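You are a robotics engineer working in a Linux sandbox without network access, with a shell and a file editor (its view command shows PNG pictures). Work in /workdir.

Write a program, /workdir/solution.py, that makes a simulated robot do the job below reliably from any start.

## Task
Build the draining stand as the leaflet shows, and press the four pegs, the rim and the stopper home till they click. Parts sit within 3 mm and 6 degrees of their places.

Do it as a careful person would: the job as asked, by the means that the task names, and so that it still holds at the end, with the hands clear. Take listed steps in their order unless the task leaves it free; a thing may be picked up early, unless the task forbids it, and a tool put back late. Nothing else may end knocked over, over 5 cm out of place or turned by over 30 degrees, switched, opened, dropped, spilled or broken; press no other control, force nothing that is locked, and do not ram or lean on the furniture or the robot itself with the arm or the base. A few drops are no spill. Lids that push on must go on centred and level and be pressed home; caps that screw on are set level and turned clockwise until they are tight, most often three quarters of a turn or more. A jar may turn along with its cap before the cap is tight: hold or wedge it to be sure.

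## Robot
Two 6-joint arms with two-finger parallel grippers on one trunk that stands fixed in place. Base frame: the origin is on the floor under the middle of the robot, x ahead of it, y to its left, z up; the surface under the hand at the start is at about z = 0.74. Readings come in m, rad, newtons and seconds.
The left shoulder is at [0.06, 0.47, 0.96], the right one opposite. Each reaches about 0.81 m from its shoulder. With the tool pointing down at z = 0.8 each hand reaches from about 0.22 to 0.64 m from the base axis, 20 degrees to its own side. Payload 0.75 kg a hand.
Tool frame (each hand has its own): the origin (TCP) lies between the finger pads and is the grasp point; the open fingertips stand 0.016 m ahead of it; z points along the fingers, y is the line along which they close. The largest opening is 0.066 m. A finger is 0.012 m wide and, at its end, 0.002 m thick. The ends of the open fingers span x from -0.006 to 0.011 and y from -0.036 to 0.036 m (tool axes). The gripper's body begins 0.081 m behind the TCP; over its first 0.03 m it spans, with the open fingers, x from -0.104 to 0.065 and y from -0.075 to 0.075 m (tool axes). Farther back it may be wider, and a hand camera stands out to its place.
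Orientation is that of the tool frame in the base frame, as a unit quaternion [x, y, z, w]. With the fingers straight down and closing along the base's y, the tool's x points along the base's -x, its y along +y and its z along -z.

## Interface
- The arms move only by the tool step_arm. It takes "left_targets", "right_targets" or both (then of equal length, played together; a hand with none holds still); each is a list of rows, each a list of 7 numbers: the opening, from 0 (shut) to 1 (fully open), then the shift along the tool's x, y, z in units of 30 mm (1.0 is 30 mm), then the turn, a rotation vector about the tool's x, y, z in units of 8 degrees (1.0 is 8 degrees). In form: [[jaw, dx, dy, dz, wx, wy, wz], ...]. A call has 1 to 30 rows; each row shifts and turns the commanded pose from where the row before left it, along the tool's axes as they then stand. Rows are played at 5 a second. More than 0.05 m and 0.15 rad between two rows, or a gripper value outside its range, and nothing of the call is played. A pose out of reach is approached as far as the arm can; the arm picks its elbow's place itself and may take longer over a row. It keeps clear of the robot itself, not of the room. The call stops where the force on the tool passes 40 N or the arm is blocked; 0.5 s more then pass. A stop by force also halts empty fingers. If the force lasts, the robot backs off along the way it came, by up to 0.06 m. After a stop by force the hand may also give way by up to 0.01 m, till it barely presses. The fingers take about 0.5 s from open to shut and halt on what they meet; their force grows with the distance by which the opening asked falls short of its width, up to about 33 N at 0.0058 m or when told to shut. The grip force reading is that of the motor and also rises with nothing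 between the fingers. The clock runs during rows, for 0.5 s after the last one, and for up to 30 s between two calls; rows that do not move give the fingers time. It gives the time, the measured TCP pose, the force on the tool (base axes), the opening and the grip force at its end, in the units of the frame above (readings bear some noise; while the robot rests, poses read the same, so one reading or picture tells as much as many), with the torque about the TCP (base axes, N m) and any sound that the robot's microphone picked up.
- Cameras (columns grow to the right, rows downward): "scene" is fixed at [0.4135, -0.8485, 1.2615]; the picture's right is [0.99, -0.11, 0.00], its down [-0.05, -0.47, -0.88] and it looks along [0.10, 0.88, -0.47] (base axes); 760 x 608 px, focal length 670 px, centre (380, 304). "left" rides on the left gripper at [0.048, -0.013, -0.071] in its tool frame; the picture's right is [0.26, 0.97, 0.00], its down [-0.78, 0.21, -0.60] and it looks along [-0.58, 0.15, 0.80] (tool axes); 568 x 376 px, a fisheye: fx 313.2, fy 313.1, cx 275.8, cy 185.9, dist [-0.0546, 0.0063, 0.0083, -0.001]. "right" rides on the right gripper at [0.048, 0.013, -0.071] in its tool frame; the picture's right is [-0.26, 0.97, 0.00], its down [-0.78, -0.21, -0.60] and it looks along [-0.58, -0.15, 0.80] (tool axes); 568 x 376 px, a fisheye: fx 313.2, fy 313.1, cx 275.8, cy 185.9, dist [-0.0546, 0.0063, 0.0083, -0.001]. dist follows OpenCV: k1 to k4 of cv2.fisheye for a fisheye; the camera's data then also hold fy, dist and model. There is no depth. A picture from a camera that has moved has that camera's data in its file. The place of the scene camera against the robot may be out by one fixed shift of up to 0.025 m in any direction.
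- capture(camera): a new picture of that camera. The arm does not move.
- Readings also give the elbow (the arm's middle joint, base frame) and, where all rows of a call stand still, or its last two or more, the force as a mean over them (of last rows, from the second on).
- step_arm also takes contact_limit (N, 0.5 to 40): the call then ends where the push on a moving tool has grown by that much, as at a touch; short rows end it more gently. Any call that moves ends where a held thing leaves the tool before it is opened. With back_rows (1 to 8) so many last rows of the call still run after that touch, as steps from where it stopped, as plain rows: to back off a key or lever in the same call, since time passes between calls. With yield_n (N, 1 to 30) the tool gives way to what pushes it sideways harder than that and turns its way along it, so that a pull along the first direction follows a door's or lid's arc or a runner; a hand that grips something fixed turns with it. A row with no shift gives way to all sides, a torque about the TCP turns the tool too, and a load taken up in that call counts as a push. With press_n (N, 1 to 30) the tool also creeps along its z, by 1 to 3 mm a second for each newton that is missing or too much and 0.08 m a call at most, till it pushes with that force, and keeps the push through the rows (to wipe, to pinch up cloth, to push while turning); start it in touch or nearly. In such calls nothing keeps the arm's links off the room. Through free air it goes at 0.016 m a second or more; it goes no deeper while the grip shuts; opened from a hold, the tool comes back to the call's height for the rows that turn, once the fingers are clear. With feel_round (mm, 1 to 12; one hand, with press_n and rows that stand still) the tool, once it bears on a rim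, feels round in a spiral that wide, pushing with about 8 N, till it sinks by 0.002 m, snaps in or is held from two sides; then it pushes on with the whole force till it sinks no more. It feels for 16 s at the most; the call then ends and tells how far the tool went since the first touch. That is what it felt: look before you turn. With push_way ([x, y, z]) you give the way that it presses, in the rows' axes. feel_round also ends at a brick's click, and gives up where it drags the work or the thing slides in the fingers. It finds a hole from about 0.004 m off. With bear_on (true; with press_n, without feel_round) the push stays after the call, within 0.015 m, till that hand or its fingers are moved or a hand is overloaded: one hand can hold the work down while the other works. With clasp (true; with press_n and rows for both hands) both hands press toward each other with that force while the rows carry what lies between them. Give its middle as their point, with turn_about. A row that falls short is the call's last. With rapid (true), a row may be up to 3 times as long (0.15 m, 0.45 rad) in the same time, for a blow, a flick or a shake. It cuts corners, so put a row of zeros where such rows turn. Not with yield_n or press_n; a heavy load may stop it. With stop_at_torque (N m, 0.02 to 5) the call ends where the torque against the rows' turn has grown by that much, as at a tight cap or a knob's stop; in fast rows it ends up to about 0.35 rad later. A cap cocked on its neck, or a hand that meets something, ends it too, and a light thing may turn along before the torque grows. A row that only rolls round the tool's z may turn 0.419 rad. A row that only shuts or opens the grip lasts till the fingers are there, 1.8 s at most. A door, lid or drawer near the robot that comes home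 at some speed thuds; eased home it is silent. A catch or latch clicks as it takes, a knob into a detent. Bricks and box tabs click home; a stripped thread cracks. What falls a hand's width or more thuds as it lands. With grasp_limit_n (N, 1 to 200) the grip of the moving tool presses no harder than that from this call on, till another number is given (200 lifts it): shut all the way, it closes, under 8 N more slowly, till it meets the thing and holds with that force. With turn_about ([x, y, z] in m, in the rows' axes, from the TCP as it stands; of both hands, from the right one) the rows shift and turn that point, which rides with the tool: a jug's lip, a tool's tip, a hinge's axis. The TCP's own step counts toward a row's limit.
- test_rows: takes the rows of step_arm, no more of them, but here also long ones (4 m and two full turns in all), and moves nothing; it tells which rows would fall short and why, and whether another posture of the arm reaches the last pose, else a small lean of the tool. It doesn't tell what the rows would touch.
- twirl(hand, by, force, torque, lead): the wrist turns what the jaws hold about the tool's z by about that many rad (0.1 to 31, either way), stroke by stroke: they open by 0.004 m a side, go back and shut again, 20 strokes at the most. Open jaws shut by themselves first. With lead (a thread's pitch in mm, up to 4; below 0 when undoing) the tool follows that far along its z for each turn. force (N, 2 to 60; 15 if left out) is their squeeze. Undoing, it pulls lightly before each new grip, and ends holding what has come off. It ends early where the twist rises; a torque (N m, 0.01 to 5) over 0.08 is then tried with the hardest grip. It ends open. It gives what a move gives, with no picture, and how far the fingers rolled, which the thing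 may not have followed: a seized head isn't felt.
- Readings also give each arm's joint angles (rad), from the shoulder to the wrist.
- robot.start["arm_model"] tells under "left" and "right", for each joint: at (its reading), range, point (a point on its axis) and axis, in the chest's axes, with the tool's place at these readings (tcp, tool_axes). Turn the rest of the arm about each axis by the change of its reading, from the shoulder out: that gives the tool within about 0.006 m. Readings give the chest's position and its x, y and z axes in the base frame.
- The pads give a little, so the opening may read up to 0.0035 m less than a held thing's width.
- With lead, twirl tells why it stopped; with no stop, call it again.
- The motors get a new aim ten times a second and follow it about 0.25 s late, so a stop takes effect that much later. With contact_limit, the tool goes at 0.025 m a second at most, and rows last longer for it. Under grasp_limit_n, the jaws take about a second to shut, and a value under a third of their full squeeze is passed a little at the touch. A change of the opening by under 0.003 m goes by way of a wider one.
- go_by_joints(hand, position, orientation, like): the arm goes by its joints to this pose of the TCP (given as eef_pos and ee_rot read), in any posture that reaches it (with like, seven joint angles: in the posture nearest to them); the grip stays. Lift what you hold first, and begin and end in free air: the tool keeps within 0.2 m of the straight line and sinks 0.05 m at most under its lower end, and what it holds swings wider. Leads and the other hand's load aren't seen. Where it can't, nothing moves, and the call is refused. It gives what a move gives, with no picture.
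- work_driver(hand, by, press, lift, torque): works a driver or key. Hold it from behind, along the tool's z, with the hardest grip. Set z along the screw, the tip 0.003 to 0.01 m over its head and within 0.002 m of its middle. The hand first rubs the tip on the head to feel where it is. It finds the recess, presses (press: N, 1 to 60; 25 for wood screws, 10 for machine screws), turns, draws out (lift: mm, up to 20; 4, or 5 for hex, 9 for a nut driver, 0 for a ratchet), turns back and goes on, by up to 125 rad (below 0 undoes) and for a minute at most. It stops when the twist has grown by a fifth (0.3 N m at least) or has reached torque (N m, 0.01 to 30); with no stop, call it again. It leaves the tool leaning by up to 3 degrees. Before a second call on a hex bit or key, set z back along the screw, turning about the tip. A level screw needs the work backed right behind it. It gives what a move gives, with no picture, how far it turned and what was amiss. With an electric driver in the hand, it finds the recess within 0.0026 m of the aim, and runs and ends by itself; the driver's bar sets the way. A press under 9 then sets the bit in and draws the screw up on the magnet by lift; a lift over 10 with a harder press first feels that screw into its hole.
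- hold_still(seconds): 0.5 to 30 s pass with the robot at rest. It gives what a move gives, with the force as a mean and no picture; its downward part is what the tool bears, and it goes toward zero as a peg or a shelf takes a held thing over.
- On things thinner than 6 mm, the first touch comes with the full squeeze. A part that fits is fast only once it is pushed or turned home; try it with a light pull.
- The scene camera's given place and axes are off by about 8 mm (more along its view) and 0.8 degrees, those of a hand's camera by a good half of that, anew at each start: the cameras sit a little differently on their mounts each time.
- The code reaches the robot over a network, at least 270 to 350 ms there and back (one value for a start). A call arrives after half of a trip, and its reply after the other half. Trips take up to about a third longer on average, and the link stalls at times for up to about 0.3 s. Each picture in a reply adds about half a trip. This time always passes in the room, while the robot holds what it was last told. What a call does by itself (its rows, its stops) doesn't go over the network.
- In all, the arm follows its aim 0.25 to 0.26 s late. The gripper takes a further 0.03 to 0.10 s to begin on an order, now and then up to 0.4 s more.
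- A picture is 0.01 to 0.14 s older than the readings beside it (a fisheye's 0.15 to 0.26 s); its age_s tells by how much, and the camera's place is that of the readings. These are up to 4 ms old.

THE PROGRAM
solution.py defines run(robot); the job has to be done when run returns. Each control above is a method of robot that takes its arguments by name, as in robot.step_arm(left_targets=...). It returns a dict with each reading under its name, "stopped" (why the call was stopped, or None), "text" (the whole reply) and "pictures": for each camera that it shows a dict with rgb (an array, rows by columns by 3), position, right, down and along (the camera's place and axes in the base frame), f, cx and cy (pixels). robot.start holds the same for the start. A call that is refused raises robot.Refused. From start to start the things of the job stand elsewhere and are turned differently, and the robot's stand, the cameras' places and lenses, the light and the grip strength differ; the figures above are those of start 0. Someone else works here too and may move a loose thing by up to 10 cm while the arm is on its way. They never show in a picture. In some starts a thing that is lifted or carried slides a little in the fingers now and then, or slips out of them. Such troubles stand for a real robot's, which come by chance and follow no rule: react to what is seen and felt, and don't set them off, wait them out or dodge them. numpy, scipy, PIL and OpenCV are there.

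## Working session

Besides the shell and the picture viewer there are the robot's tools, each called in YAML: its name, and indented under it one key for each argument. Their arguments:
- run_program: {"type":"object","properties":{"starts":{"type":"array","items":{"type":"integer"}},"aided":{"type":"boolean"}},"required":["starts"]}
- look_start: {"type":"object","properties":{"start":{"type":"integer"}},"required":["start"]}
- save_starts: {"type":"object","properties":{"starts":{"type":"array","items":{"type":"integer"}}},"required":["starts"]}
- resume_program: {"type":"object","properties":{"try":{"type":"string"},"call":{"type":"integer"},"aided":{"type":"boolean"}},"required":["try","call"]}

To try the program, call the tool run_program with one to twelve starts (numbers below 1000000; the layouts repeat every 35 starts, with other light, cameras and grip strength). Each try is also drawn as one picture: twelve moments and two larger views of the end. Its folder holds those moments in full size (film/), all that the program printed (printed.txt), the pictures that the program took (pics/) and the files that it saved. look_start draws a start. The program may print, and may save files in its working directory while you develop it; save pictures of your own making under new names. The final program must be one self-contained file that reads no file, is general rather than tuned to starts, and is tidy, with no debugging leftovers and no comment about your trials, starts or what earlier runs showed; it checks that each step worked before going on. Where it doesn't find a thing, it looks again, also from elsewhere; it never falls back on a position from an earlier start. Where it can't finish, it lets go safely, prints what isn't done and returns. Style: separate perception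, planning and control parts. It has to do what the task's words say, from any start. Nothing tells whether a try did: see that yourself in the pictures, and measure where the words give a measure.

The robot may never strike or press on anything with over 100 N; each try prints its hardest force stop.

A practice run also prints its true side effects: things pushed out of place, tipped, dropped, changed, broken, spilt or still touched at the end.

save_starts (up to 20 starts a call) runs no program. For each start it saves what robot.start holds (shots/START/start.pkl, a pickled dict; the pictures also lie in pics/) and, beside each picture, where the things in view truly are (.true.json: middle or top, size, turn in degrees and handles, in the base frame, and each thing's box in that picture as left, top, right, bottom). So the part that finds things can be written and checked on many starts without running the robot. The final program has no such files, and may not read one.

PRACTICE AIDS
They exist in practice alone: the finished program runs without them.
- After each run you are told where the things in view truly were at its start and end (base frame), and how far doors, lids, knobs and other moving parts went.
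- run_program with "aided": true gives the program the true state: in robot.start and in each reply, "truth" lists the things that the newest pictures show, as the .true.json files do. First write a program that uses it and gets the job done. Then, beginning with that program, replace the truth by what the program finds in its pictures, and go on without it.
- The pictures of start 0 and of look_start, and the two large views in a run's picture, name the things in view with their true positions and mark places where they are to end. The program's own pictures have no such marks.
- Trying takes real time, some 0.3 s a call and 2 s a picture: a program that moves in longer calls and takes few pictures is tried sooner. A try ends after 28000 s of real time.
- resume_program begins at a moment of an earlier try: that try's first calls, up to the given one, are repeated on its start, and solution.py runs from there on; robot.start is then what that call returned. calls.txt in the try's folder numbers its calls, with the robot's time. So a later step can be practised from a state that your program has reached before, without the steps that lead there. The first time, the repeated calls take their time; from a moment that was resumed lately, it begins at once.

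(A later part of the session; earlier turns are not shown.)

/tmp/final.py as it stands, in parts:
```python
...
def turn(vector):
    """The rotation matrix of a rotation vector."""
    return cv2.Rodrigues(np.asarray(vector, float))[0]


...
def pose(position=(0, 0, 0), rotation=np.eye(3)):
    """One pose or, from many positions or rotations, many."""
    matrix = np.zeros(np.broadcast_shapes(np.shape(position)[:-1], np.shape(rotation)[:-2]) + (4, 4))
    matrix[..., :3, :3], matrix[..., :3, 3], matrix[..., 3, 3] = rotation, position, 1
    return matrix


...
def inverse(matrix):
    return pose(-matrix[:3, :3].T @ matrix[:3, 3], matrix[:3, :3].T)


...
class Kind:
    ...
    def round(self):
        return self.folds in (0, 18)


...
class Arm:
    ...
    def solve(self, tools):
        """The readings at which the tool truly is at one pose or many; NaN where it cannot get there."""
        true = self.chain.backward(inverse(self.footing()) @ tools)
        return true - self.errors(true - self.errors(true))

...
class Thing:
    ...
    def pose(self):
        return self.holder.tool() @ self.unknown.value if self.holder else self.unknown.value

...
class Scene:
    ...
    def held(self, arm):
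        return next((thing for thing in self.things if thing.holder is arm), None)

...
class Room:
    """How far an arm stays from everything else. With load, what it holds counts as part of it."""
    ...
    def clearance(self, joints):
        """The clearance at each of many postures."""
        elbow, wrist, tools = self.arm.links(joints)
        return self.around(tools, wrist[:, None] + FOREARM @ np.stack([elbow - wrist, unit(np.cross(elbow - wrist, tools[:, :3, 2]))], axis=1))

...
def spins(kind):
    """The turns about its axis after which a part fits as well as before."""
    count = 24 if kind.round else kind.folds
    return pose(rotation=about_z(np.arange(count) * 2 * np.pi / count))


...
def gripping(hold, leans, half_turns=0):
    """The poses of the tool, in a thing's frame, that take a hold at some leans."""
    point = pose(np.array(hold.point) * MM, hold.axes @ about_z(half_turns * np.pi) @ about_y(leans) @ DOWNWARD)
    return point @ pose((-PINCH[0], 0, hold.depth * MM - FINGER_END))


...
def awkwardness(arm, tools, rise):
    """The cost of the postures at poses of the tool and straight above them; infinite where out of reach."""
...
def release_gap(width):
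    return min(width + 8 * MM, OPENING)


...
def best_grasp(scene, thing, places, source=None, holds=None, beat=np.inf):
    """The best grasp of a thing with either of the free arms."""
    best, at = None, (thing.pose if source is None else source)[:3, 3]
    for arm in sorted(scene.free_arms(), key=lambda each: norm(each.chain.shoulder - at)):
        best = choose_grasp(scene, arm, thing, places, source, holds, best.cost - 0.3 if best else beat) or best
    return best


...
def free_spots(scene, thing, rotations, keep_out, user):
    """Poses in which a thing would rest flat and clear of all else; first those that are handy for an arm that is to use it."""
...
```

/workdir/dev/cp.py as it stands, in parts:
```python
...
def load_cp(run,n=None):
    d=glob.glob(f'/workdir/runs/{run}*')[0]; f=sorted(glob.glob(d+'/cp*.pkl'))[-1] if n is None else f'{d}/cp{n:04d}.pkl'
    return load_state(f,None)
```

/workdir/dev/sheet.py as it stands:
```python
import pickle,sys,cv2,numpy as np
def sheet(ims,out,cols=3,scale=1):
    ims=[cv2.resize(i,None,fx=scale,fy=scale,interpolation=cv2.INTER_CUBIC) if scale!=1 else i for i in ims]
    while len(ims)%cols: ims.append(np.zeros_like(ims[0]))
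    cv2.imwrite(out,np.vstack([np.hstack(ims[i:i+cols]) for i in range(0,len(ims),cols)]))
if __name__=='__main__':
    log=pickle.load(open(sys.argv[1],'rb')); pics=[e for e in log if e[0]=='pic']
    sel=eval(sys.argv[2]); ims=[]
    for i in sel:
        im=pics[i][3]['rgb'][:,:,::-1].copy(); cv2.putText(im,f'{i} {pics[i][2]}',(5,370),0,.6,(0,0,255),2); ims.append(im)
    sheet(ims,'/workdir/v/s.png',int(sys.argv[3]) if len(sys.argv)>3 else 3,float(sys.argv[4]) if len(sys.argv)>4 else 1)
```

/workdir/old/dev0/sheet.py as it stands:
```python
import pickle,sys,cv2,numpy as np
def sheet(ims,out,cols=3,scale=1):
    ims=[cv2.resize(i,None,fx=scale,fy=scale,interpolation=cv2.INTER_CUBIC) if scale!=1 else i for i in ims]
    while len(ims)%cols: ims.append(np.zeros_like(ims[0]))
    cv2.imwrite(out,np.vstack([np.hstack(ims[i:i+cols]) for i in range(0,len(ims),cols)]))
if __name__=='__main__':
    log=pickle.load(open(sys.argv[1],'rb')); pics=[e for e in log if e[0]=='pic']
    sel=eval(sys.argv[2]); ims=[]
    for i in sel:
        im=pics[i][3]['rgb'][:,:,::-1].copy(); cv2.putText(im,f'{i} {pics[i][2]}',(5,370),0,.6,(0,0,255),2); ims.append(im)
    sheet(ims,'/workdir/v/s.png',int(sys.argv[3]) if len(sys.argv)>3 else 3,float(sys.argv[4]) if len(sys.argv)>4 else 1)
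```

```bash
cd /workdir && cat src/i_planning.py; cat src/k_control.py
```

```text
from h_finding import *  # DEV
# ======================================================================================
# Planning, part 1: room to move, and ways through it.
# ======================================================================================

FAR = 40 * MM               # clearances are not told beyond this
TRAVEL_ROOM = 22 * MM       # kept on the way, save near its ends
MAX_SPAN = 0.598            # from the shoulder to the wrist

FINGER_POINTS = np.vstack([Hull(hull).surface(spacing * MM) for hull, spacing in zip(finger_hulls(0)[::2], (7, 13, 14))])
BODY_POINTS = {side: np.vstack([Hull(hull).surface(17 * MM) for hull in body_hulls(side)]) for side in (1, -1)}


# The forearm is flat near the wrist: balls at shares of the way to the elbow, and so far to the side along the wrist's axis.
FOREARM = np.array([(share, side * MM) for share in np.arange(0, 0.95, 0.075) for side in ((-28, 0, 28) if share < 0.4 else (0,))])
FOREARM_RADIUS = 27 * MM


def gripper_points(arm, gap):
    """Points on the gripper in the tool's frame, and the room that each needs: none at the fingertips."""
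    finger = FINGER_POINTS + (0, gap / 2, 0)
    points = np.vstack([finger, finger * (1, -1, 1), BODY_POINTS[arm.side]])
    return points, 7 * MM * ramp(-points[:, 2], 0, 80 * MM)


def arm_body(arm, joints=None):
    """An arm as an obstacle: shapes with their poses."""
    elbow, wrist, tool = arm.links(arm.joints if joints is None else joints)
    line = np.vstack([np.linspace(wrist, elbow, 10), np.linspace(elbow, arm.chain.shoulder, 10)])
    return [(gripper_shape(arm.side, round(arm.gap, 2)), tool), (Shape([], [Beads(line / MM, 48)]), np.eye(4))]


@lru_cache(maxsize=None)
def gripper_shape(side, gap):
    return Shape([], [Hull(hull) for hull in finger_hulls(gap) + body_hulls(side)])


def within_limits(arm, joints):
    """Which postures lie inside the joints' ranges, with the elbow and the wrist still bent."""
    low, high = arm.chain.limits.T + [[0.04], [-0.04]]
    span = np.linalg.norm(arm.chain.links(np.nan_to_num(joints))[1] - arm.chain.shoulder, axis=-1)
    return np.all((joints > low) & (joints < high), axis=-1) & (joints[..., 4] > 0.2) & (span < MAX_SPAN)


def strain(arm, joints):
    """How awkward postures are: 0 in the middle of the reach, about 1 at its ends."""
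    span = np.linalg.norm(arm.chain.links(joints)[1] - arm.chain.shoulder, axis=-1)
    return ramp(span, 0.55, MAX_SPAN) ** 2 + ramp(-joints[..., 4], -0.6, -0.2) ** 2 \
        + ramp(np.abs(joints[..., 5]), 2.4, 3.0) ** 2 + ramp(np.abs(joints[..., 3]), 1.2, 2.4) ** 2 + ramp(joints[..., 4], 1.9, 2.2)


class Room:
    """How far an arm stays from everything else. With load, what it holds counts as part of it."""

    def __init__(self, scene, arm, gap=None, ignore=(), load=True, alone=False):
        self.scene, self.arm, held = scene, arm, scene.held(arm)
        self.points, self.radii = gripper_points(arm, arm.gap if gap is None else gap)
        if held and load:
            skin = carry(held.unknown.value, held.shape.skin)
            self.points, self.radii = np.vstack([self.points, skin]), np.r_[self.radii, np.zeros(len(skin))]
        self.obstacles = scene.bodies(held, *ignore) + ([] if alone else arm_body(scene.other(arm)))
        self.obstacles += scene.surroundings()
        self.floor = TABLE_TOP + 0.125 * scene.searching

    def clearance(self, joints):
        """The clearance at each of many postures."""
        elbow, wrist, tools = self.arm.links(joints)
        return self.around(tools, wrist[:, None] + FOREARM @ np.stack([elbow - wrist, unit(np.cross(elbow - wrist, tools[:, :3, 2]))], axis=1))

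    def around(self, tools, forearms=None):
        """The clearance of the gripper at each of many poses, and of the forearm if its balls are given."""
        points, radii = self.points @ np.swapaxes(tools[:, :3, :3], 1, 2) + tools[:, None, :3, 3], self.radii
        if forearms is not None:
            points, radii = np.concatenate([points, forearms], axis=1), np.r_[radii, np.full(len(FOREARM), FOREARM_RADIUS)]
        radii = np.tile(radii, len(tools))
        flat = points.reshape(-1, 3)
        gaps = np.minimum(flat[:, 2] - self.floor, np.maximum(flat[:, 0] - 0.2, flat[:, 2] - 0.88)) - radii
        for shape, place in self.obstacles:
            middle, half = carry(place, shape.middle), np.abs(place[:3, :3]) @ (shape.high - shape.middle) + FAR + 10 * MM
            near = np.flatnonzero(np.abs(flat[:, 2] - middle[2]) < half[2])
            near = near[(np.abs(flat[near, 1] - middle[1]) < half[1]) & (np.abs(flat[near, 0] - middle[0]) < half[0])]
            if len(near):
                gaps[near] = np.minimum(gaps[near], shape.distance(carry(inverse(place), flat[near])) - radii[near])
        return np.minimum(gaps.reshape(len(tools), -1).min(axis=1), FAR)


def sweep_length(arm, a, b):
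    """About how far the fastest point of the gripper travels between postures."""
    first, second = arm.chain.forward(a), arm.chain.forward(b)
    twist = np.linalg.norm(first[..., :3, :3] - second[..., :3, :3], axis=(-2, -1)) / np.sqrt(2)
    return np.linalg.norm(first[..., :3, 3] - second[..., :3, 3], axis=-1) + 0.11 * twist


def joint_line(arm, a, b, spacing):
    rough = np.linspace(a, b, 9)
    return np.linspace(a, b, int(sweep_length(arm, rough[:-1], rough[1:]).sum() / spacing) + 2)


def straight_line(arm, start, goal, spacing):
    """The postures along a straight way between two poses of the tool."""
    step = difference(goal, start)
    count = int((norm(step[:3]) + 0.11 * norm(step[3:])) / spacing) + 1
    return arm.solve(np.array([nudged(start, step * t) for t in np.arange(1, count + 1) / count]))


def raised(arm, joints, height):
    """A posture with the tool higher up, drawn toward the shoulder if need be; None if there is none."""
    wrist, tool = arm.links(joints)[1:]
    inward = unit((arm.chain.shoulder - wrist) * (1, 1, 0))
    options = arm.solve(shifted(tool, height * EZ + np.outer(np.arange(0, 0.5, 0.05) * height, inward)))
    fine = within_limits(arm, options) & (np.abs(options - joints).max(axis=1) < 1.2)
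    return options[np.argmax(fine)] if fine.any() else None


def hazards(scene, thing, postures):
    """How much harm the fall of a held thing would do at each of some postures: from high up, onto other things or off the table."""
    places = thing.holder.tool(postures) @ thing.unknown.value
    middles = places[:, :3, :3] @ thing.shape.middle + places[:, :3, 3]
    fall = np.maximum((places[:, 2, :3] @ thing.shape.skin[::4].T).min(axis=1) + places[:, 2, 3] - MAT_TOP, 0)
    below = middles * (1, 1, 0) + (MAT_TOP + 10 * MM) * EZ
    nearest = np.min([shape.bounds.distance(carry(inverse(place), below)) for shape, place in scene.bodies(thing, scene.mat)], axis=0)
    inland = carry(inverse(scene.mat.pose), middles)[:, 0] - TABLE_FRONT
    return 1 + fall / 0.02 + 3 * ramp(-nearest, -0.05, 0) + 20 * ramp(-inland, -0.07 - fall, 0)


def risks(scene, thing, ways):
    """The hazards of a held thing, summed along each of some ways."""
    lines = np.linspace(ways[:, :-1], ways[:, 1:], 7, axis=2)
    lengths = sweep_length(thing.holder, lines[:, :, :-1], lines[:, :, 1:])
    halfway = (lines[:, :, :-1] + lines[:, :, 1:]) / 2
    return np.sum(lengths * hazards(scene, thing, halfway.reshape(-1, 6)).reshape(lengths.shape), axis=(1, 2)) \
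        + 0.05 * np.count_nonzero(lengths[:, :, 0], axis=1)


def low_points(room, thing, goal, random, count=150):
    """Free postures beside the straight way of a held thing, in which it is turned as at the start, as at the goal or in between."""
    arm, middle = room.arm, carry(thing.unknown.value, thing.shape.middle)
    shares = random.uniform(0.1, 0.9, (count, 1))
    turned = arm.tool(arm.joints + np.clip(shares + random.integers(-1, 2, (count, 1)), 0, 1) * (goal - arm.joints))[:, :3, :3]
    points = thing.middle + shares * (carry(arm.tool(goal), middle) - thing.middle) + random.normal((0, 0, 0.015), (0.06, 0.05, 0.02), (count, 3))
    postures = arm.solve(pose(points - turned @ middle, turned))
    postures = postures[within_limits(arm, postures)]
    return postures[room.clearance(postures) > TRAVEL_ROOM] if len(postures) else postures


def ways_to(room, goal):
    """Ways to a posture, each by five postures: the simple ones first or, with a load, those on which its fall would do least harm."""
    arm, start, held, random = room.arm, room.arm.joints, room.scene.held(room.arm), np.random.default_rng(0)
    ups, downs = ([end] + [q for q in (raised(arm, end, h) for h in (0.025, 0.05, 0.1, 0.16)) if q is not None] for end in (start, goal))
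    pairs = sorted(itertools.product(range(len(ups)), range(len(downs))), key=sum)
    ways = [(start, ups[i], ups[i], downs[k], goal) for i, k in pairs]
    for attempt in range(60):
        up, down = ups[random.integers(len(ups))], downs[random.integers(len(downs))]
        via = up + random.uniform(0, 1, 6) * (down - up) + random.normal(0, 0.1 + attempt / 150, 6) - (0, 0.35, -0.25, 0, 0, 0)
        ways += [(start, up, via, down, goal)] * bool(within_limits(arm, via))
    if not held:
        return np.array(ways)
    ways = np.array(ways + [(start, ups[i], via, downs[k], goal) for via in low_points(room, held, goal, random) for i, k in pairs[:6]])
    return ways[np.argsort(risks(room.scene, held, ways))]


def route(room, goal):
    """Legs through free air from the arm's posture to another, each as postures and clearances; None if there is no way."""
    arm, ends, legs = room.arm, np.array([room.arm.joints, goal]), {}
    at_ends = np.minimum(room.clearance(ends), TRAVEL_ROOM)

    def leg(a, b):
        key = (a.tobytes(), b.tobytes())
        if key not in legs:
            line = joint_line(arm, a, b, 14 * MM)
            need = np.min([at_end + 0.25 * np.maximum(sweep_length(arm, line, end) - 20 * MM, 0) for end, at_end in zip(ends, at_ends)], axis=0)
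            room_left = room.clearance(line)
            legs[key] = (line, room_left) if np.all(room_left > np.minimum(need, TRAVEL_ROOM) - 2.5 * MM) else None
        return legs[key]

    for way in ways_to(room, goal):
        stretches = [(a, b) for a, b in zip(way, way[1:]) if norm(a - b) > 1e-6]
        if all(leg(a, b) for a, b in stretches):
            return [leg(a, b) for a, b in stretches]
    return None


# ======================================================================================
# Planning, part 2: where to look from.
# ======================================================================================


def looking(arm, eye, target):
    """The posture that puts the hand's camera at one point with another in the clear upper part of its picture."""
    along = unit(np.subtract(target, eye))
    right = unit(np.cross(EZ, along))
    camera = pose(eye, np.c_[right, np.cross(along, right), along] @ turn(-EX * 8 * DEG))
    return arm.solve(camera @ inverse(arm.mount.value))


def seen_from(scene, arm, joints, points, own=()):
    """Which of some points the hand's camera would see at a posture; own are the things that they lie on."""
    camera = arm.tool(joints) @ arm.mount.value
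    eye = camera[:3, 3]
    shown = arm.lens.open_at(arm.lens.pixels(carry(inverse(camera), points)), 20)
    bodies = scene.bodies(scene.mat, *own) + arm_body(scene.other(arm))
    shown[shown] = ~hidden(bodies, eye, points[shown] + 3 * MM * unit(eye - points[shown]), 0)
    return shown


def view_worth(scene, arm, joints, points, own, beside):
    """How much a posture's view tells about some points; best from near by, and across the line of sight from beside."""
    way = points.mean(axis=0) - (arm.tool(joints) @ arm.mount.value)[:3, 3]
    worth = seen_from(scene, arm, joints, points, own).mean() ** 1.5 * min(0.15 / norm(way), 1)
    worth *= 1 - 0.5 * ramp(-unit(way)[2], 0.7, 1.0) - 0.5 * ramp(unit(way)[2], -0.3, -0.1)
    for eye in beside:
        worth *= 0.35 + 0.65 * ramp(angle_between(way, points.mean(axis=0) - eye), 0.1, 0.9)
    return worth


def vantage(scene, arm, points, own, beside, keep_off, random, nearest=0.13):
    """A free posture from which the hand's camera sees some points well, with its worth; keep_off are further obstacles."""
    count = 4000
    lean = np.c_[random.normal(0, 0.55, (count, 2)), np.zeros(count)]
    axes = Rotation.from_rotvec(lean).as_matrix() @ about_z(random.uniform(-np.pi, np.pi, count)) @ UPTURNED @ arm.mount.value[:3, :3]
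    ways = unit(np.c_[random.uniform(-0.35, 0.35, count), random.uniform(-0.4, 0.05, count), np.ones(count)])
    distances = random.uniform(nearest, 0.34, count)
    sights = np.einsum("nij,nj->ni", axes, ways)
    joints = arm.solve(pose(points.mean(axis=0) - distances[:, None] * sights, axes) @ inverse(arm.mount.value))
    fine = within_limits(arm, joints) & (sights[:, 2] < -0.2)
    joints, distances = joints[fine], distances[fine]
    effort = 1 + 0.08 * np.abs(joints - arm.joints).max(axis=1) + 0.1 * strain(arm, joints)
    room = Room(scene, arm, OPENING)
    room.obstacles += list(keep_off)
    best, order, tried = (None, 0.0, 0.0), np.argsort(distances * effort), 0
    for batch in np.array_split(order, len(order) // 40 + 1):
        if tried > 45 or not len(batch):
            break
        for k in batch[room.clearance(joints[batch]) > 25 * MM]:
            worth = view_worth(scene, arm, joints[k], points, own, beside)
            tried += 1
            if worth / effort[k] > best[2]:
                best = (joints[k], worth, worth / effort[k])
    return best[:2]
from j_grasping import *  # DEV
# ======================================================================================
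# Control, part 1: moving a soft arm with friction to where it is truly wanted.
# ======================================================================================

STIFFNESS = np.array([60, 110, 165, 15, 37, 10.0])      # N m per rad
JITTER = scatter(0.35 * MM, 2.5e-3)                     # of the motors' aim
ROW_SHIFT, ROW_TURN = 0.03, 8 * DEG                     # the units of a row
MAX_SHIFT, MAX_TURN, MAX_ROWS = 0.047, 0.14, 30


class Setback(Exception):
    """A step did not go as planned."""


class DeadEnd(Setback):
    """A setback that is unlikely to go away with another try."""


class Trail:
    """A Kalman filter over how far each joint trails its aim, and over the error with which that aim is reckoned here.

    The rows of its terms are friction, more friction under load, sag under load, and what changes from place to place.
    """

    USUAL = np.array([(2.5, 10, 4.5, 1, 2.3, 1), (0, 16, 2, 0, 0, 0), (0, -34, -4, 0, -5, 0), (0, 0, 0, 0, 0, 0)]) * 1e-3
    SPREAD = np.array([(1.2, 3, 2, 0.7, 1, 0.7), (0, 3, 1, 0, 0, 0), (0, 8, 6, 8, 6, 0), (1, 2, 1.5, 1.2, 1.2, 1.2)]) * 1e-3
    LOCAL, AIM = slice(18, 24), slice(24, 30)

    def __init__(self, arm):
        self.arm, self.terms = arm, self.USUAL.copy()
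        self.covariance = np.diag(np.r_[self.SPREAD.ravel() ** 2, np.zeros(6)])
        self.doubt_aim(8 * MM, 12e-3)

    def doubt_aim(self, shift, angle):
        self.covariance[self.AIM], self.covariance[:, self.AIM] = 0, 0
        to_origin = lever(self.arm.tool()[:3, 3], np.zeros(3))
        self.covariance[self.AIM, self.AIM] = to_origin @ scatter(shift, angle) @ to_origin.T

    def factors(self, joints, heading):
        load = self.arm.loads(joints)
        return np.stack(np.broadcast_arrays(heading, heading * np.abs(load), load, 1), axis=-2)

    def lead(self, joints, heading):
        """By how much the aims must lead postures whose joints head one way (1), the other (-1) or nowhere (0)."""
        return np.sum(self.factors(joints, heading) * self.terms, axis=-2)

    def wander(self, travel):
        keep = np.exp(-travel / SLACK_RANGE)
        self.terms[3] *= keep
        self.covariance[self.LOCAL] *= keep
        self.covariance[:, self.LOCAL] *= keep
        self.covariance[self.LOCAL, self.LOCAL] += np.diag(self.SPREAD[3] ** 2) * (1 - keep ** 2)

    def learn(self, aim, heading):
        """Learns from where the joints came to rest behind an aim; returns the motion that corrects the reckoned aim."""
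        joints, chain, moved = self.arm.joints, self.arm.chain, np.abs(heading) > 0.99
        to_joints = np.linalg.inv(chain.jacobian(joints))
        rows = np.hstack([*map(np.diag, self.factors(joints, heading)), to_joints @ lever(np.zeros(3), chain.forward(joints)[:3, 3])])[moved]
        noise = (to_joints @ JITTER @ to_joints.T + 1e-6 * np.eye(6))[moved][:, moved]
        excess, spread = (aim - joints - self.lead(joints, heading))[moved], rows @ self.covariance @ rows.T
        oddness = excess @ np.linalg.solve(spread + noise, excess) / max(len(excess), 1)
        gain = self.covariance @ rows.T @ np.linalg.inv(spread + noise * (1 + (oddness / 3) ** 2))
        change = gain @ excess
        self.covariance -= gain @ rows @ self.covariance
        self.terms += change[:24].reshape(4, 6)
        if oddness > 5:
            self.covariance[self.AIM, self.AIM] *= 2
        hook('trail', self, oddness, chain.jacobian(joints) @ (aim - joints - self.lead(joints, heading)))  # DEV
        return nudged(np.eye(4), -change[self.AIM])


class Ear:
    """Keeps in mind whether a click has been heard."""

    def __init__(self):
        self.clicked = False

    def listen(self, reply):
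        self.clicked |= any(line.startswith("heard") and ("snap" in line or "click" in line) for line in reply["text"].splitlines())
        if 'heard' in reply: hook('say', f'   heard {reply["heard"]}')  # DEV
        return reply


class Hand:
    """Drives one arm, and keeps track of the aim that the robot holds for it."""

    def __init__(self, robot, scene, arm, ear):
        self.robot, self.scene, self.arm, self.ear = robot, scene, arm, ear
        self.aim, self.jaw, self.trail = arm.told_tool(robot.start), 1.0, Trail(arm)
        self.reply, self.width = robot.start, 0.0

    def read(self, reply):
        self.reply = self.ear.listen(reply)
        for arm in self.scene.arms:
            arm.move_to(arm.chain.backward(arm.told_tool(reply)))
            arm.gap = float(reply[arm.name + "_finger_gap"])

    def rows_to(self, aims, jaws):
        rows, last = [], self.aim
        for aim, jaw in zip(aims, jaws):
            step = difference(aim, last)
            count = int(max(norm(step[:3]) / MAX_SHIFT, norm(step[3:]) / MAX_TURN)) + 1
            for between in [nudged(last, step * k / count) for k in range(1, count + 1)]:
                local = inverse(last) @ between
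                rows.append(([float(jaw), *map(float, local[:3, 3] / ROW_SHIFT), *map(float, turn_of(local[:3, :3]) / ROW_TURN)], between))
                last = between
        return rows

    def play(self, aims, jaws):
        """Sends aims, as the robot reckons poses, one to a row."""
        rows = self.rows_to(aims, jaws)
        for first in range(0, len(rows), MAX_ROWS):
            chunk = rows[first:first + MAX_ROWS]
            try:
                self.read(self.robot.step_arm(**{self.arm.name + "_targets": [row for row, _ in chunk]}))
            except self.robot.Refused as refusal:
                raise Setback(f"a move of the {self.arm.name} arm was refused: {refusal}") from None
            self.aim, self.jaw = chunk[-1][1], chunk[-1][0][0]
            stopped, held = self.reply["stopped"], self.scene.held(self.arm)
            if stopped:
                self.guess_aim()
            if held and (self.arm.gap < 0.5 * self.width or "left the tool" in (stopped or "")):
                held.lose()
                raise Setback(f"the {held.kind.name} slipped out of the fingers")
            if stopped:
                raise Setback(f"the {self.arm.name} arm was {stopped}")

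    def guess_aim(self):
        """After a stop the aim is only known from the load on the motors."""
        name, chain, joints = self.arm.name, self.arm.chain, self.arm.joints
        torques = chain.jacobian(joints).T @ np.r_[self.reply[name + "_contact_force"], self.reply[name + "_torque"]]
        self.aim = chain.forward(joints + self.trail.lead(joints, 0) - torques / STIFFNESS)
        self.trail.doubt_aim(5 * MM, 10e-3)

    def follow(self, postures, gap=None, push=None, last_gap=None):
        """Goes through postures, leading each joint by its friction.

        The fingers take the one gap before the move and the other at its end. It ends with the motors
        relaxed or, given a push (N), bearing down with about that.
        """
        chain, trail, start = self.arm.chain, self.trail, self.arm.joints
        trail.wander(norm(postures[-1] - start))
        heading = np.clip(np.diff(np.vstack([start, postures]), axis=0) / 0.6e-3, -1, 1)
        aims = postures + trail.lead(postures, heading)
        if push is None:
            ending = [aims[-1], aims[-1], postures[-1] + trail.lead(postures[-1], heading[-1] * (0.3, 0.3, 0.3, 1, 1, 1))]
        else:
            jacobian = chain.jacobian(postures[-1])
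            sinking = np.clip(np.linalg.solve(jacobian, np.r_[-EZ, 0, 0, 0]) / 0.4, -1, 1)
            edge = postures[-1] + trail.lead(postures[-1], sinking)
            ending = [edge - share * push * jacobian[2] / STIFFNESS for share in (0.6, 1, 1)]
        jaw = self.jaw if gap is None else gap / OPENING
        poses = [self.aim] * int(jaw != self.jaw) + list(chain.forward(np.vstack([aims, ending])))
        self.play(poses, [jaw] * (len(poses) - 2) + [jaw if last_gap is None else last_gap / OPENING] * 2)
        if push is None:
            self.aim = trail.learn(aims[-1], heading[-1]) @ self.aim

    def travel(self, goal, gap=None):
        """Goes through free air to a posture, slowly where there is little room; the fingers have a gap when it is there."""
        legs = route(Room(self.scene, self.arm, min(self.arm.gap, gap or OPENING)), goal)
        if legs is None:
            raise Setback(f"the {self.arm.name} arm has no free way")
        postures = []
        for line, clearance in legs:
            pace = np.clip(1.3 * np.minimum(clearance[:-1], clearance[1:]), 12 * MM, 45 * MM)
            steps = np.maximum(sweep_length(self.arm, line[:-1], line[1:]) / pace, np.abs(np.diff(line, axis=0)).max(axis=1) / 0.13)
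            clock = np.r_[0, np.cumsum(steps)]
            ticks = np.linspace(0, clock[-1], int(clock[-1]) + 2)[1:]
            ticks = np.r_[ticks[:-1], clock[-1] - 0.2 * ticks[0], clock[-1]]
            postures.append(np.array([np.interp(ticks, clock, column) for column in line.T]).T)
        self.follow(np.vstack(postures or [goal]), gap if gap and gap < self.arm.gap - 2 * MM else None, last_gap=gap)

    def glide(self, goal, spacing=12 * MM, **options):
        """Takes the tool straight to a true pose."""
        postures = straight_line(self.arm, self.arm.tool(), goal, spacing)
        if np.isnan(postures).any() or np.abs(np.diff(np.vstack([self.arm.joints, postures]), axis=0)).max() > 0.5:
            raise Setback(f"the {self.arm.name} arm cannot reach along a straight way")
        self.follow(postures, **options)

    def settle(self, goal, tolerance, point=np.zeros(3), tries=3, **options):
        """Glides to a true pose, and corrects until a point that rides on the tool is near enough to its place."""
        for _ in range(tries):
            self.glide(goal, 9 * MM, **options)
            miss = carry(self.arm.tool(), point) - carry(goal, point)
            hook('say', f'   settle {miss.reshape(-1) * 1e3}')  # DEV
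            if np.linalg.norm(miss * (1, 1, 0.6), axis=-1).max() < tolerance:
                break
        return miss

    def widest(self, joints, gap):
        """The full opening if there is room to open that far at a posture, else the given gap."""
        rooms = [Room(self.scene, self.arm, wider) for wider in np.linspace(gap, OPENING, 4)[1:]]
        return OPENING if min(room.clearance(joints[None])[0] for room in rooms) > 4 * MM else gap

    def rise(self, height):
        """Goes straight up, or as nearly so as the arm reaches; empty fingers then open wide if they have room."""
        goal = raised(self.arm, self.arm.joints, height)
        if goal is None:
            raise Setback(f"the {self.arm.name} arm cannot rise")
        self.glide(self.arm.tool(goal), 9 * MM, last_gap=self.widest(goal, self.jaw * OPENING) if self.jaw else None)

    def shut(self):
        self.play([self.aim] * 2, [0, 0])
        self.width = self.arm.gap

    def relax(self):
        """Takes the load off the motors where the hand is."""
        self.play([self.unloaded_aim()] * 2, [self.jaw] * 2)

    def open(self, gap):
        """Relaxes, and then opens the fingers."""
        self.play([self.unloaded_aim()] * 4, [self.jaw] * 2 + [gap / OPENING] * 2)

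    def unloaded_aim(self):
        return self.arm.chain.forward(self.arm.joints + self.trail.lead(self.arm.joints, 0))

    def snap(self):
        """A view from where the hand is."""
        return self.scene.view(self.arm, self.ear.listen(self.robot.capture(camera=self.arm.name))["pictures"][self.arm.name])
```

```bash
cd /workdir && for r in 37 38; do echo "=== $r"; grep -v "aligned\|pecked\|press \|watch\|settle\|held " runs/014_start$r/say.txt | tail -n +9 | cut -c1-140; done
```

```text
=== 37
34 == checkpoint rail real 180 cpu 29
34 base shift [-49.14   0.     0.  ]
34  aside peg bar to [383.28 288.27 752.  ] yaw 90
34  grip peg bar left cost 0.0 (0, 0, np.float64(11.0)) lean 0 gap 45
40    gripped 27.7 of 28.0
49  grip base left cost 0.3 (0, -97.5, 12.5) lean 10 gap 21
56    gripped 3.9 of 4
61    hauled [475.58  21.54 752.16] -88.6
61  grip rail left cost 1.1 (0, 0, np.float64(10.0)) lean 30 gap 39
68    gripped 21.5 of 22.0
70 INJECT drop of rail at row 6/19
72 SETBACK the rail slipped out of the fingers
86    found rail 0.87 [399.08 143.9  779.83] T14
86  grip rail left cost 1.7 (0, 0, np.float64(10.0)) lean 37 gap 39
88    MOVED rail [-0.66  2.2   0.27 -0.17  1.54  0.09] 152 0.82 -> 170 0.92
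91    gripped 21.7 of 22.0
97    over ['base', 'rail']: miss 0.35 h 28.2 tilt 0.2 l0.69 r0.84 F [ 1.1 -0.4  0.2] gap 21.7
106    left True False rel [-34.48  71.88   7.27]: miss 0.44 h 0.7 tilt 0.4 l0.78 r0.96 
106 == checkpoint rail real 453 cpu 45
106  grip rail left cost 0.1 (0, 0, np.float64(10.0)) lean 4 gap 39
111    gripped 21.1 of 22.0
114 INJECT drop of rail at row 16/36
116 SETBACK the rail slipped out of the fingers
130    found rail 0.78 [467.34 161.24 783.64] T2
130  grip rail left cost 0.1 (0, 0, np.float64(10.0)) lean 8 gap 39
137    gripped 21.3 of 22.0
143    over ['base', 'rail']: miss 0.84 h 26.6 tilt 2.4 l0.82 r0.66 F [ 0.8 -1.3 -0.2] gap 21.3
157    left True False rel [-34.36   2.31   7.05]: miss 0.59 h 0.4 tilt 0.1 l0.93 r0.98 
157 == checkpoint hoop real 600 cpu 59
157  grip hoop left cost 1.1 (0, 0, 86) lean 27 gap 25
162    gripped 7.4 of 8
165 INJECT drop of hoop at row 8/15
167 SETBACK the hoop slipped out of the fingers
182    found hoop 0.89 [533.87 -12.81 773.85] T83
182  direct 3.316194158143901 staged 5.72300268061408
182  grip hoop right cost 3.3 (24.7, 0, 75.7) lean 51 gap 25
189    gripped 7.7 of 8
191    MOVED hoop [ 1.42 -0.95 23.01 14.12  5.28  0.14] 55 0.81 -> 74 0.96
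196    over ['base', 'hoop']: miss 2.16 h 32.4 tilt 0.4 l0.96 r1.00 F [ 4.9  3.2 -0.6] gap 7.6
204    left True False rel [34.89 36.75  7.9 ]: miss 1.17 h 0.4 tilt 0.6 l0.90 r0.96 
204 == checkpoint hoop real 752 cpu 83
204  grip hoop left cost 0.7 (0, 0, 86) lean 27 gap 25
209    gripped 7.4 of 8
216    over ['base', 'hoop']: miss 1.93 h 31.5 tilt 0.0 l1.00 r1.00 F [-3.5  5.1 -0.4] gap 7.4
229    left True False rel [ 8.17 37.03  7.48]: miss 0.08 h 0.0 tilt 0.2 l1.00 r0.97 
229 == checkpoint hoop real 832 cpu 86
229  grip hoop left cost 0.6 (0, 0, 86) lean 20 gap 25
235    gripped 7.2 of 8
240    over ['base', 'hoop']: miss 2.75 h 33.3 tilt 1.9 l1.00 r1.00 F [-12.4  11.4  -3.4] gap 7.2
247    left True False rel [-19.31  37.29   7.27]: miss 0.39 h -0.1 tilt 0.4 l0.99 r0.97 
247 == checkpoint hoop real 877 cpu 88
247  grip hoop left cost 0.3 (0, 0, 86) lean 20 gap 25
252    gripped 7.0 of 8
254 INJECT drop of hoop at row 4/16
256 SETBACK the hoop slipped out of the fingers
273    found hoop 0.86 [554.82 201.13 780.45] T89
273  direct 4.770707999626043 staged 3.966868254892498
273  aside hoop to [457.94 583.08 743.89] yaw 0
273  grip hoop left cost 1.2 (35, 0, 50) lean 1 gap 25
279    gripped 7.7 of 8
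281 SETBACK the hoop cannot be put down as it is held
288  grip hoop left cost 0.3 (0, 0, 86) lean 20 gap 25
293    gripped 6.8 of 8
300    over ['base', 'hoop']: miss 0.67 h 34.5 tilt 0.9 l1.00 r0.99 F [-13.3  13.6  -3.1] gap 6.8
309    left True False rel [-47.61  36.13   6.41]: miss 0.93 h -0.7 tilt 0.7 l0.70 r0.95 
309 == checkpoint hoop real 1105 cpu 111
309  grip hoop left cost 0.2 (0, 0, 86) lean 10 gap 25
316    gripped 6.9 of 8
322    over ['base', 'hoop']: miss 3.65 h 28.0 tilt 1.7 l0.91 r0.71 F [ 4.5 -3.9  0.8] gap 6.9
331    left True False rel [-76.52  37.12   6.65]: miss 0.74 h -0.8 tilt 0.2 l0.85 r0.82 
331 == checkpoint hoop real 1241 cpu 115
331  direct 2.8236532711315023 staged 4.1853975036147215
331  grip hoop left cost 2.8 (35, 0, 50) lean 19 gap 25
338    gripped 7.8 of 8
343    over ['base', 'hoop']: miss 0.88 h 33.9 tilt 0.3 l0.85 r0.99 F [0.7 0.1 1.1] gap 7.8
351    MOVED hoop [22.72  1.24 12.02 -3.74 -0.24 -3.15] 90 0.45 -> 179 0.85
351    left True False rel [-105.51   62.87   21.08]: miss 26.29 h 15.0 tilt 3.8 l0.91 r0.79 
351 SETBACK the hoop is not home
352  grip hoop left cost 0.1 (0, 0, 86) lean 13 gap 25
359    MOVED hoop [-29.16  -5.02  -5.78   8.02   2.44  -9.19] 6 0.06 -> 48 0.54
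359 SETBACK the hoop lies otherwise than it seemed
359  grip hoop left cost 1.3 (0, 0, 86) lean 27 gap 25
361    MOVED hoop [ -5.08 -15.58   5.3   -4.05   0.45   9.51] 13 0.10 -> 79 0.52
361 SETBACK the hoop lies otherwise than it seemed
361  grip hoop left cost 0.2 (0, 0, 86) lean 9 gap 25
365    MOVED hoop [11.41 -6.21 -0.77 -2.6   0.22  1.22] 3 0.03 -> 37 0.45
365 SETBACK the hoop lies otherwise than it seemed
365  grip hoop left cost 0.2 (0, 0, 86) lean 18 gap 25
370    gripped 0.0 of 8
370 SETBACK the grip on the hoop is 0 mm wide
372  grip hoop left cost 0.2 (0, 0, 86) lean 18 gap 25
374    MOVED hoop [-0.22 -1.81 -1.63 -0.45  0.21  2.04] 29 0.34 -> 44 0.72
379    gripped 6.4 of 8
381    MOVED hoop [-16.23  -6.08  -1.56  -4.54   9.11  -1.58] 13 0.47 -> 20 0.69
386    over ['base', 'hoop']: miss 21.52 h 41.9 tilt 15.6 l0.82 r0.66 F [ 3.7 -3.2 -2.6] gap 6.4
391    MOVED hoop [-12.12   1.83   2.43   1.41   6.36  -0.49] 79 0.77 -> 88 0.97
391    over ['base', 'hoop']: miss 9.97 h 39.7 tilt 7.2 l0.87 r0.89 F [-3.7  4.1 -1.3] gap 6.4
391 SETBACK the hoop does not come to hang over its seat
394    over ['base', 'hoop']: miss 2.36 h 32.2 tilt 1.4 l0.80 r0.79 F [ 2.4 -2.8 -2.5] gap 6.4
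406 SETBACK the hoop does not enter its seat
409    MOVED hoop [  7.56 -19.19   2.1  -12.82  -4.65  -0.96] 3 0.12 -> 71 1.00
416 == checkpoint  real 1604 cpu 150
=== 38
34 == checkpoint rail real 176 cpu 27
34 base shift [-98.3   0.    0. ]
34  aside peg bar to [436.3  466.53 740.  ] yaw 0
34  grip peg bar left cost 0.0 (0, 0, np.float64(11.0)) lean 0 gap 45
40    gripped 27.4 of 28.0
41 SETBACK the peg bar slipped out of the fingers
55    found peg bar 0.83 [368.82  17.13 761.52] T1
55 base shift [-98.4   0.    0. ]
55  aside peg bar to [437.11 466.75 740.  ] yaw 0
55  grip peg bar left cost 0.0 (0, 0, np.float64(11.0)) lean 0 gap 45
62    gripped 27.4 of 28.0
64 INJECT drop of peg bar at row 5/29
66 SETBACK the peg bar slipped out of the fingers
80    found peg bar 0.83 [396.17  50.05 761.73] T0
80 base shift [-98.39   0.     0.  ]
80  aside peg bar to [461.9  466.83 740.  ] yaw 0
80  grip peg bar left cost 0.5 (0, 0, np.float64(11.0)) lean 0 gap 37
87    gripped 27.6 of 28.0
96  grip base left cost 0.3 (0, -97.5, 12.5) lean 10 gap 21
101    gripped 3.7 of 4
106    hauled [434.96  24.34 752.17] -88.4
106  grip rail left cost 0.4 (0, 0, np.float64(10.0)) lean 20 gap 39
112    gripped 21.1 of 22.0
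114 INJECT drop of rail at row 8/16
116 SETBACK the rail slipped out of the fingers
131    found rail 0.81 [463.87 127.15 775.74] T4
131  grip rail left cost 0.2 (0, 0, np.float64(10.0)) lean 16 gap 39
136    gripped 21.4 of 22.0
143    over ['base', 'rail']: miss 0.88 h 28.5 tilt 0.4 l0.87 r0.79 F [ 2.9 -2.1 -0.2] gap 21.4
152    left True False rel [-34.14  71.26   7.11]: miss 0.60 h 0.6 tilt 0.5 l0.72 r0.88 
152 == checkpoint rail real 625 cpu 82
152  grip rail left cost 0.0 (0, 0, np.float64(10.0)) lean 0 gap 39
157    gripped 21.3 of 22.0
160 INJECT drop of rail at row 11/16
162 SETBACK the rail slipped out of the fingers
176    found rail 0.78 [445.44  82.05 775.96] T10
176  grip rail left cost 0.1 (0, 0, np.float64(10.0)) lean 13 gap 39
183    gripped 21.1 of 22.0
189    over ['base', 'rail']: miss 0.76 h 29.0 tilt 0.5 l0.80 r0.94 F [ 11.5 -11.2  -2.5] gap 21.1
198    left True False rel [-33.71   1.57   7.76]: miss 0.53 h 1.0 tilt 1.4 l0.90 r0.96 
198 == checkpoint hoop real 732 cpu 94
198  grip hoop left cost 0.6 (0, 0, 86) lean 27 gap 25
203    gripped 6.9 of 8
206 INJECT drop of hoop at row 5/15
208 SETBACK the hoop slipped out of the fingers
223    found hoop 0.88 [565.06  34.88 766.7 ] T105
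223  direct None staged inf
223 SETBACK no hand can take the hoop to its seat
223  direct None staged inf
223 SETBACK no hand can take the hoop to its seat
223  direct None staged inf
223 SETBACK no hand can take the hoop to its seat
223  direct None staged inf
223 SETBACK no hand can take the hoop to its seat
223  direct None staged inf
223 SETBACK no hand can take the hoop to its seat
223  direct None staged inf
223 SETBACK no hand can take the hoop to its seat
225 == checkpoint  real 842 cpu 132
```

```bash
cd /workdir/dev && cat cp.py ovs.py; ls ../runs/014_start36/ ../runs/014_start36/film; python ovs.py 014_start36 233-240 3 0.6; ls ../runs/014_start36/ov | tail -8
```

```text
from live import *
def load_cp(run,n=None):
    d=glob.glob(f'/workdir/runs/{run}*')[0]; f=sorted(glob.glob(d+'/cp*.pkl'))[-1] if n is None else f'{d}/cp{n:04d}.pkl'
    return load_state(f,None)
import sys,glob,cv2
from sheet import sheet
d=glob.glob(f'/workdir/runs/{sys.argv[1]}*')[0]; ims=[]
for a in sys.argv[2].split(','):
    lo,hi=(a.split('-')+[a])[:2] if '-' in a else (a,a)
    for f in sorted(glob.glob(d+'/ov/*.jpg')):
        if int(lo)<=int(f.split('/')[-1][:4])<=int(hi): ims.append(cv2.imread(f))
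sheet(ims,'/workdir/v/s.png',int(sys.argv[3]) if len(sys.argv)>3 else 2,float(sys.argv[4]) if len(sys.argv)>4 else 1); print(len(ims))
../runs/014_start36/:
calls.txt
cp0034.pkl
cp0136.pkl
cp0183.pkl
cp0207.pkl
cp0240.pkl
film
film.png
log.pkl
obs.pkl
ov
pics
printed.txt
say.txt
solution.py
trail.txt

../runs/014_start36/film:
00_0s.png
01_28s.png
02_57s.png
03_104s.png
04_134s.png
05_179s.png
06_225s.png
07_293s.png
08_366s.png
09_436s.png
10_542s.png
11_659s.png
2
0206l.jpg
0207r.jpg
0209l.jpg
0214l.jpg
0230l.jpg
0230r.jpg
0234l.jpg
0240l.jpg
```

View /workdir/runs/014_start36/film.png

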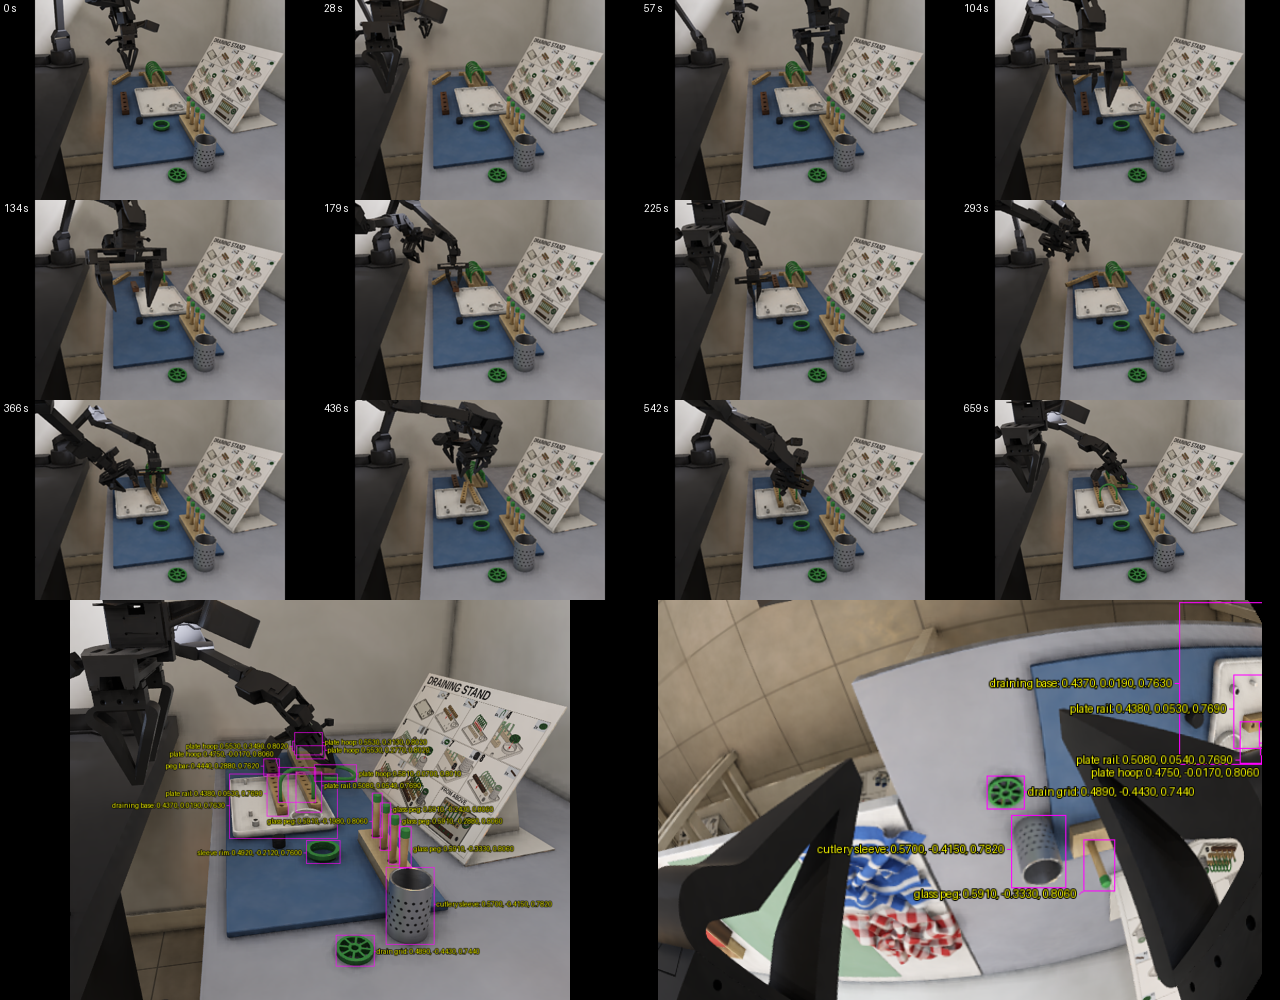

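```bash
cd /workdir/dev && cat > x1.py <<'E'
from cp import *
B=load_cp('014_start36'); S=B.scene; a=S.left; t=S.held(a)
print('inhand',inverse(t.unknown.value)); print('pose',t.pose)
ways=[turn(EZ*y)@r for r in t.kind.rests for y in np.arange(0,360,45)*DEG]
t0=time.time(); n=0
for place in itertools.islice(free_spots(S,t,ways,(),a),60):
    options=(place[None,None]@spins(t.kind)).reshape(-1,4,4); tools=options@inverse(t.unknown.value)
    c=awkwardness(a,tools,HOVER+t.kind.entry*MM); R=Room(S,a,release_gap(a.gap),load=False,alone=True)
    j=a.solve(tools); print(np.round(place[:3,3]*1e3),np.round(c,1),np.round(R.clearance(np.nan_to_num(j))*1e3,1),np.round(tools[:,2,2],2)); n+=1
    if n>25: break
E
python x1.py | cut -c1-200
```

```text
inhand [[-0.01 -1.    0.01  0.03]
 [ 0.66 -0.02 -0.75  0.01]
 [ 0.75  0.    0.66  0.04]
 [ 0.    0.    0.    1.  ]]
pose [[-0.11  0.16  0.98  0.53]
 [ 0.99 -0.09  0.13  0.06]
 [ 0.11  0.98 -0.15  0.81]
 [ 0.    0.    0.    1.  ]]
[513. 531. 744.] [0.4 inf] [ -56.  -193.7] [-0.75  0.75]
[468. 487. 744.] [inf inf] [  -4.2 -180.6] [-0.75  0.75]
[513. 442. 744.] [0.4 inf] [-12.6  40. ] [-0.75  0.75]
[557. 487. 744.] [inf inf] [-9.3 40. ] [-0.75  0.75]
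[488. 531. 744.] [0.4 inf] [ -55.1 -191.6] [-0.75  0.75]
[443. 487. 744.] [2.2 inf] [  -4.2 -180.6] [-0.75  0.75]
[488. 442. 744.] [0.4 inf] [ -15.7 -195.4] [-0.75  0.75]
[532. 487. 744.] [0.6 inf] [-9. 40.] [-0.75  0.75]
[538. 532. 744.] [0.4 inf] [ -56.9 -195.8] [-0.75  0.75]
[493. 487. 744.] [inf inf] [  -4.2 -180.6] [-0.75  0.75]
[538. 443. 744.] [0.4 inf] [-17.2  40. ] [-0.75  0.75]
[582. 487. 744.] [inf inf] [40. 40.] [-0.75  0.75]
[463. 531. 744.] [0.4 inf] [ -54.8 -189.2] [-0.75  0.75]
[418. 487. 744.] [ 2. inf] [  -4.2 -180.6] [-0.75  0.75]
[463. 442. 744.] [0.4 inf] [ -14.5 -193.3] [-0.75  0.75]
[507. 487. 744.] [0.4 inf] [-8.2 40. ] [-0.75  0.75]
[438. 531. 744.] [0.4 inf] [ -54.8 -186.8] [-0.75  0.75]
[393. 487. 744.] [1.9 inf] [  -4.2 -180.6] [-0.75  0.75]
[438. 442. 744.] [0.4 inf] [ -12.5 -191.2] [-0.75  0.75]
[482. 487. 744.] [0.4 inf] [-6.9 40. ] [-0.75  0.75]
[413. 531. 744.] [0.4 inf] [ -54.8 -184.4] [-0.75  0.75]
[368. 487. 744.] [1.8 inf] [  -4.2 -180.6] [-0.75  0.75]
[413. 442. 744.] [0.4 inf] [ -12.5 -189. ] [-0.75  0.75]
[457. 487. 744.] [0.4 inf] [-6.9 40. ] [-0.75  0.75]
[388. 531. 744.] [0.4 inf] [ -54.8 -182.1] [-0.75  0.75]
[343. 487. 744.] [1.8 inf] [  -4.2 -180.6] [-0.75  0.75]
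```

```bash
cd /workdir/dev && python ovs.py 014_start38 223-223 2 1; cat > x2.py <<'E'
from cp import *
B=load_cp('014_start38'); S=B.scene
t=[h for h in S.hoops if not h.rests_on][0]; print(t.pose)
for a in S.arms:
  R=Room(S,a,17e-3,alone=True)
  for h in t.kind.holds+t.kind.fallen_holds:
    tools=(t.pose@spins(t.kind)@gripping(h,LEANS)[:,None]).reshape(-1,4,4); c=awkwardness(a,tools,HOVER); ok=np.isfinite(c)
    if ok.any():
        cl=R.clearance(a.solve(tools[ok])); k=np.argmax(cl); print(a.name,h.point,h.depth,ok.sum(),np.round(c[ok][k],1),np.round(cl[k]*1e3,1),np.round(tools[ok][k][2,1:3],2))
print(best_grasp(S,t,()))
E
python x2.py | cut -c1-200
```

```text
2
[[ 0.07  0.25  0.97  0.52]
 [ 1.    0.01 -0.07  0.04]
 [-0.02  0.97 -0.24  0.78]
 [ 0.    0.    0.    1.  ]]
left (0, 0, 86) 7 5 1.7 -12.5 [-0.85 -0.52]
left (0, 0, 86) 7 5 1.2 -12.1 [ 0.85 -0.52]
left (0, 0, 86) 7 4 1.1 -11.2 [-0.69 -0.71]
left (0, 0, 86) 7 4 0.8 -9.5 [ 0.69 -0.71]
left (35, 0, 50) 1.5 3 1.0 -12.5 [ 0.67 -0.47]
left (35, 0, 50) 1.5 9 0.5 5.1 [-0.02 -0.7 ]
left (35, 0, 50) 1.5 10 0.6 2.8 [-0.7 -0.7]
left (35, 0, 50) 1.5 3 1.0 -15.8 [-0.67 -0.47]
left (35, 0, 50) 1.5 10 1.1 5.1 [-0.02 -0.7 ]
left (35, 0, 50) 1.5 10 1.1 4.3 [-0.7  -0.71]
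left (35, 0, 22) 1.5 5 0.9 -11.6 [ 0.67 -0.56]
left (35, 0, 22) 1.5 13 0.3 5.0 [-0.02 -0.81]
left (35, 0, 22) 1.5 11 0.5 2.4 [-0.7 -0.7]
left (35, 0, 22) 1.5 5 0.8 -11.9 [-0.67 -0.56]
left (35, 0, 22) 1.5 14 0.2 4.8 [ 0.02 -0.9 ]
left (35, 0, 22) 1.5 7 0.5 -0.6 [-0.7  -0.71]
left (24.7, 0, 75.7) 1.5 6 1.1 -2.5 [ 0.55 -0.79]
left (24.7, 0, 75.7) 1.5 7 0.8 0.1 [-0.19 -0.84]
left (24.7, 0, 75.7) 1.5 7 0.9 -0.5 [ 0.58 -0.82]
left (24.7, 0, 75.7) 1.5 4 1.5 -11.2 [-0.55 -0.69]
left (24.7, 0, 75.7) 1.5 7 0.8 0.1 [ 0.19 -0.84]
left (24.7, 0, 75.7) 1.5 6 0.9 -0.5 [-0.58 -0.82]
left (0, 0, 86) 1.5 5 0.7 -4.2 [ 0.51 -0.8 ]
left (0, 0, 86) 1.5 5 0.7 -4.2 [ 0.51 -0.8 ]
left (0, 0, 86) 1.5 6 1.0 -3.6 [-0.51 -0.84]
left (0, 0, 86) 1.5 6 1.0 -3.6 [-0.51 -0.84]
left (35, 0, 50) -1.5 10 0.5 5.2 [-0.02 -0.7 ]
left (35, 0, 50) -1.5 10 1.0 5.2 [-0.02 -0.7 ]
right (35, 0, 50) 1.5 6 0.7 4.3 [-0.67 -0.74]
right (35, 0, 50) 1.5 6 0.7 4.3 [ 0.67 -0.74]
right (35, 0, 22) 1.5 11 1.2 -1.6 [ 0.67 -0.73]
right (35, 0, 22) 1.5 11 0.4 -1.6 [ 0.67 -0.74]
right (35, 0, 22) 1.5 1 1.2 -10.3 [-0.02 -0.56]
right (24.7, 0, 75.7) 1.5 3 1.2 -13.4 [-0.8  -0.45]
right (24.7, 0, 75.7) 1.5 1 2.4 -12.5 [-0.16 -0.65]
right (24.7, 0, 75.7) 1.5 3 1.1 -13.4 [ 0.58 -0.56]
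right (24.7, 0, 75.7) 1.5 2 2.0 -18.9 [ 0.8  -0.38]
right (24.7, 0, 75.7) 1.5 3 1.1 1.2 [ 0.16 -0.77]
right (24.7, 0, 75.7) 1.5 3 1.1 -11.2 [-0.58 -0.56]
Grasp(arm=<g_scene.Arm object at 0x7f2ee1536e40>, hold=Hold(point=(35, 0, 50), width=8, depth=1.5, cost=1.0, axes=array([[ 0., -1., -0.],
       [ 0., -0.,  1.],
       [-1., -0., -0.]])), tool=array([[-0.  , -1.  ,  0.  ,  0.03],
       [ 0.71, -0.  , -0.71,  0.01],
       [ 0.71, -0.  ,  0.71,  0.04],
       [ 0.  ,  0.  ,  0.  ,  1.  ]]), gap=0.025, cost=np.float64(1.2697926984318388))
```

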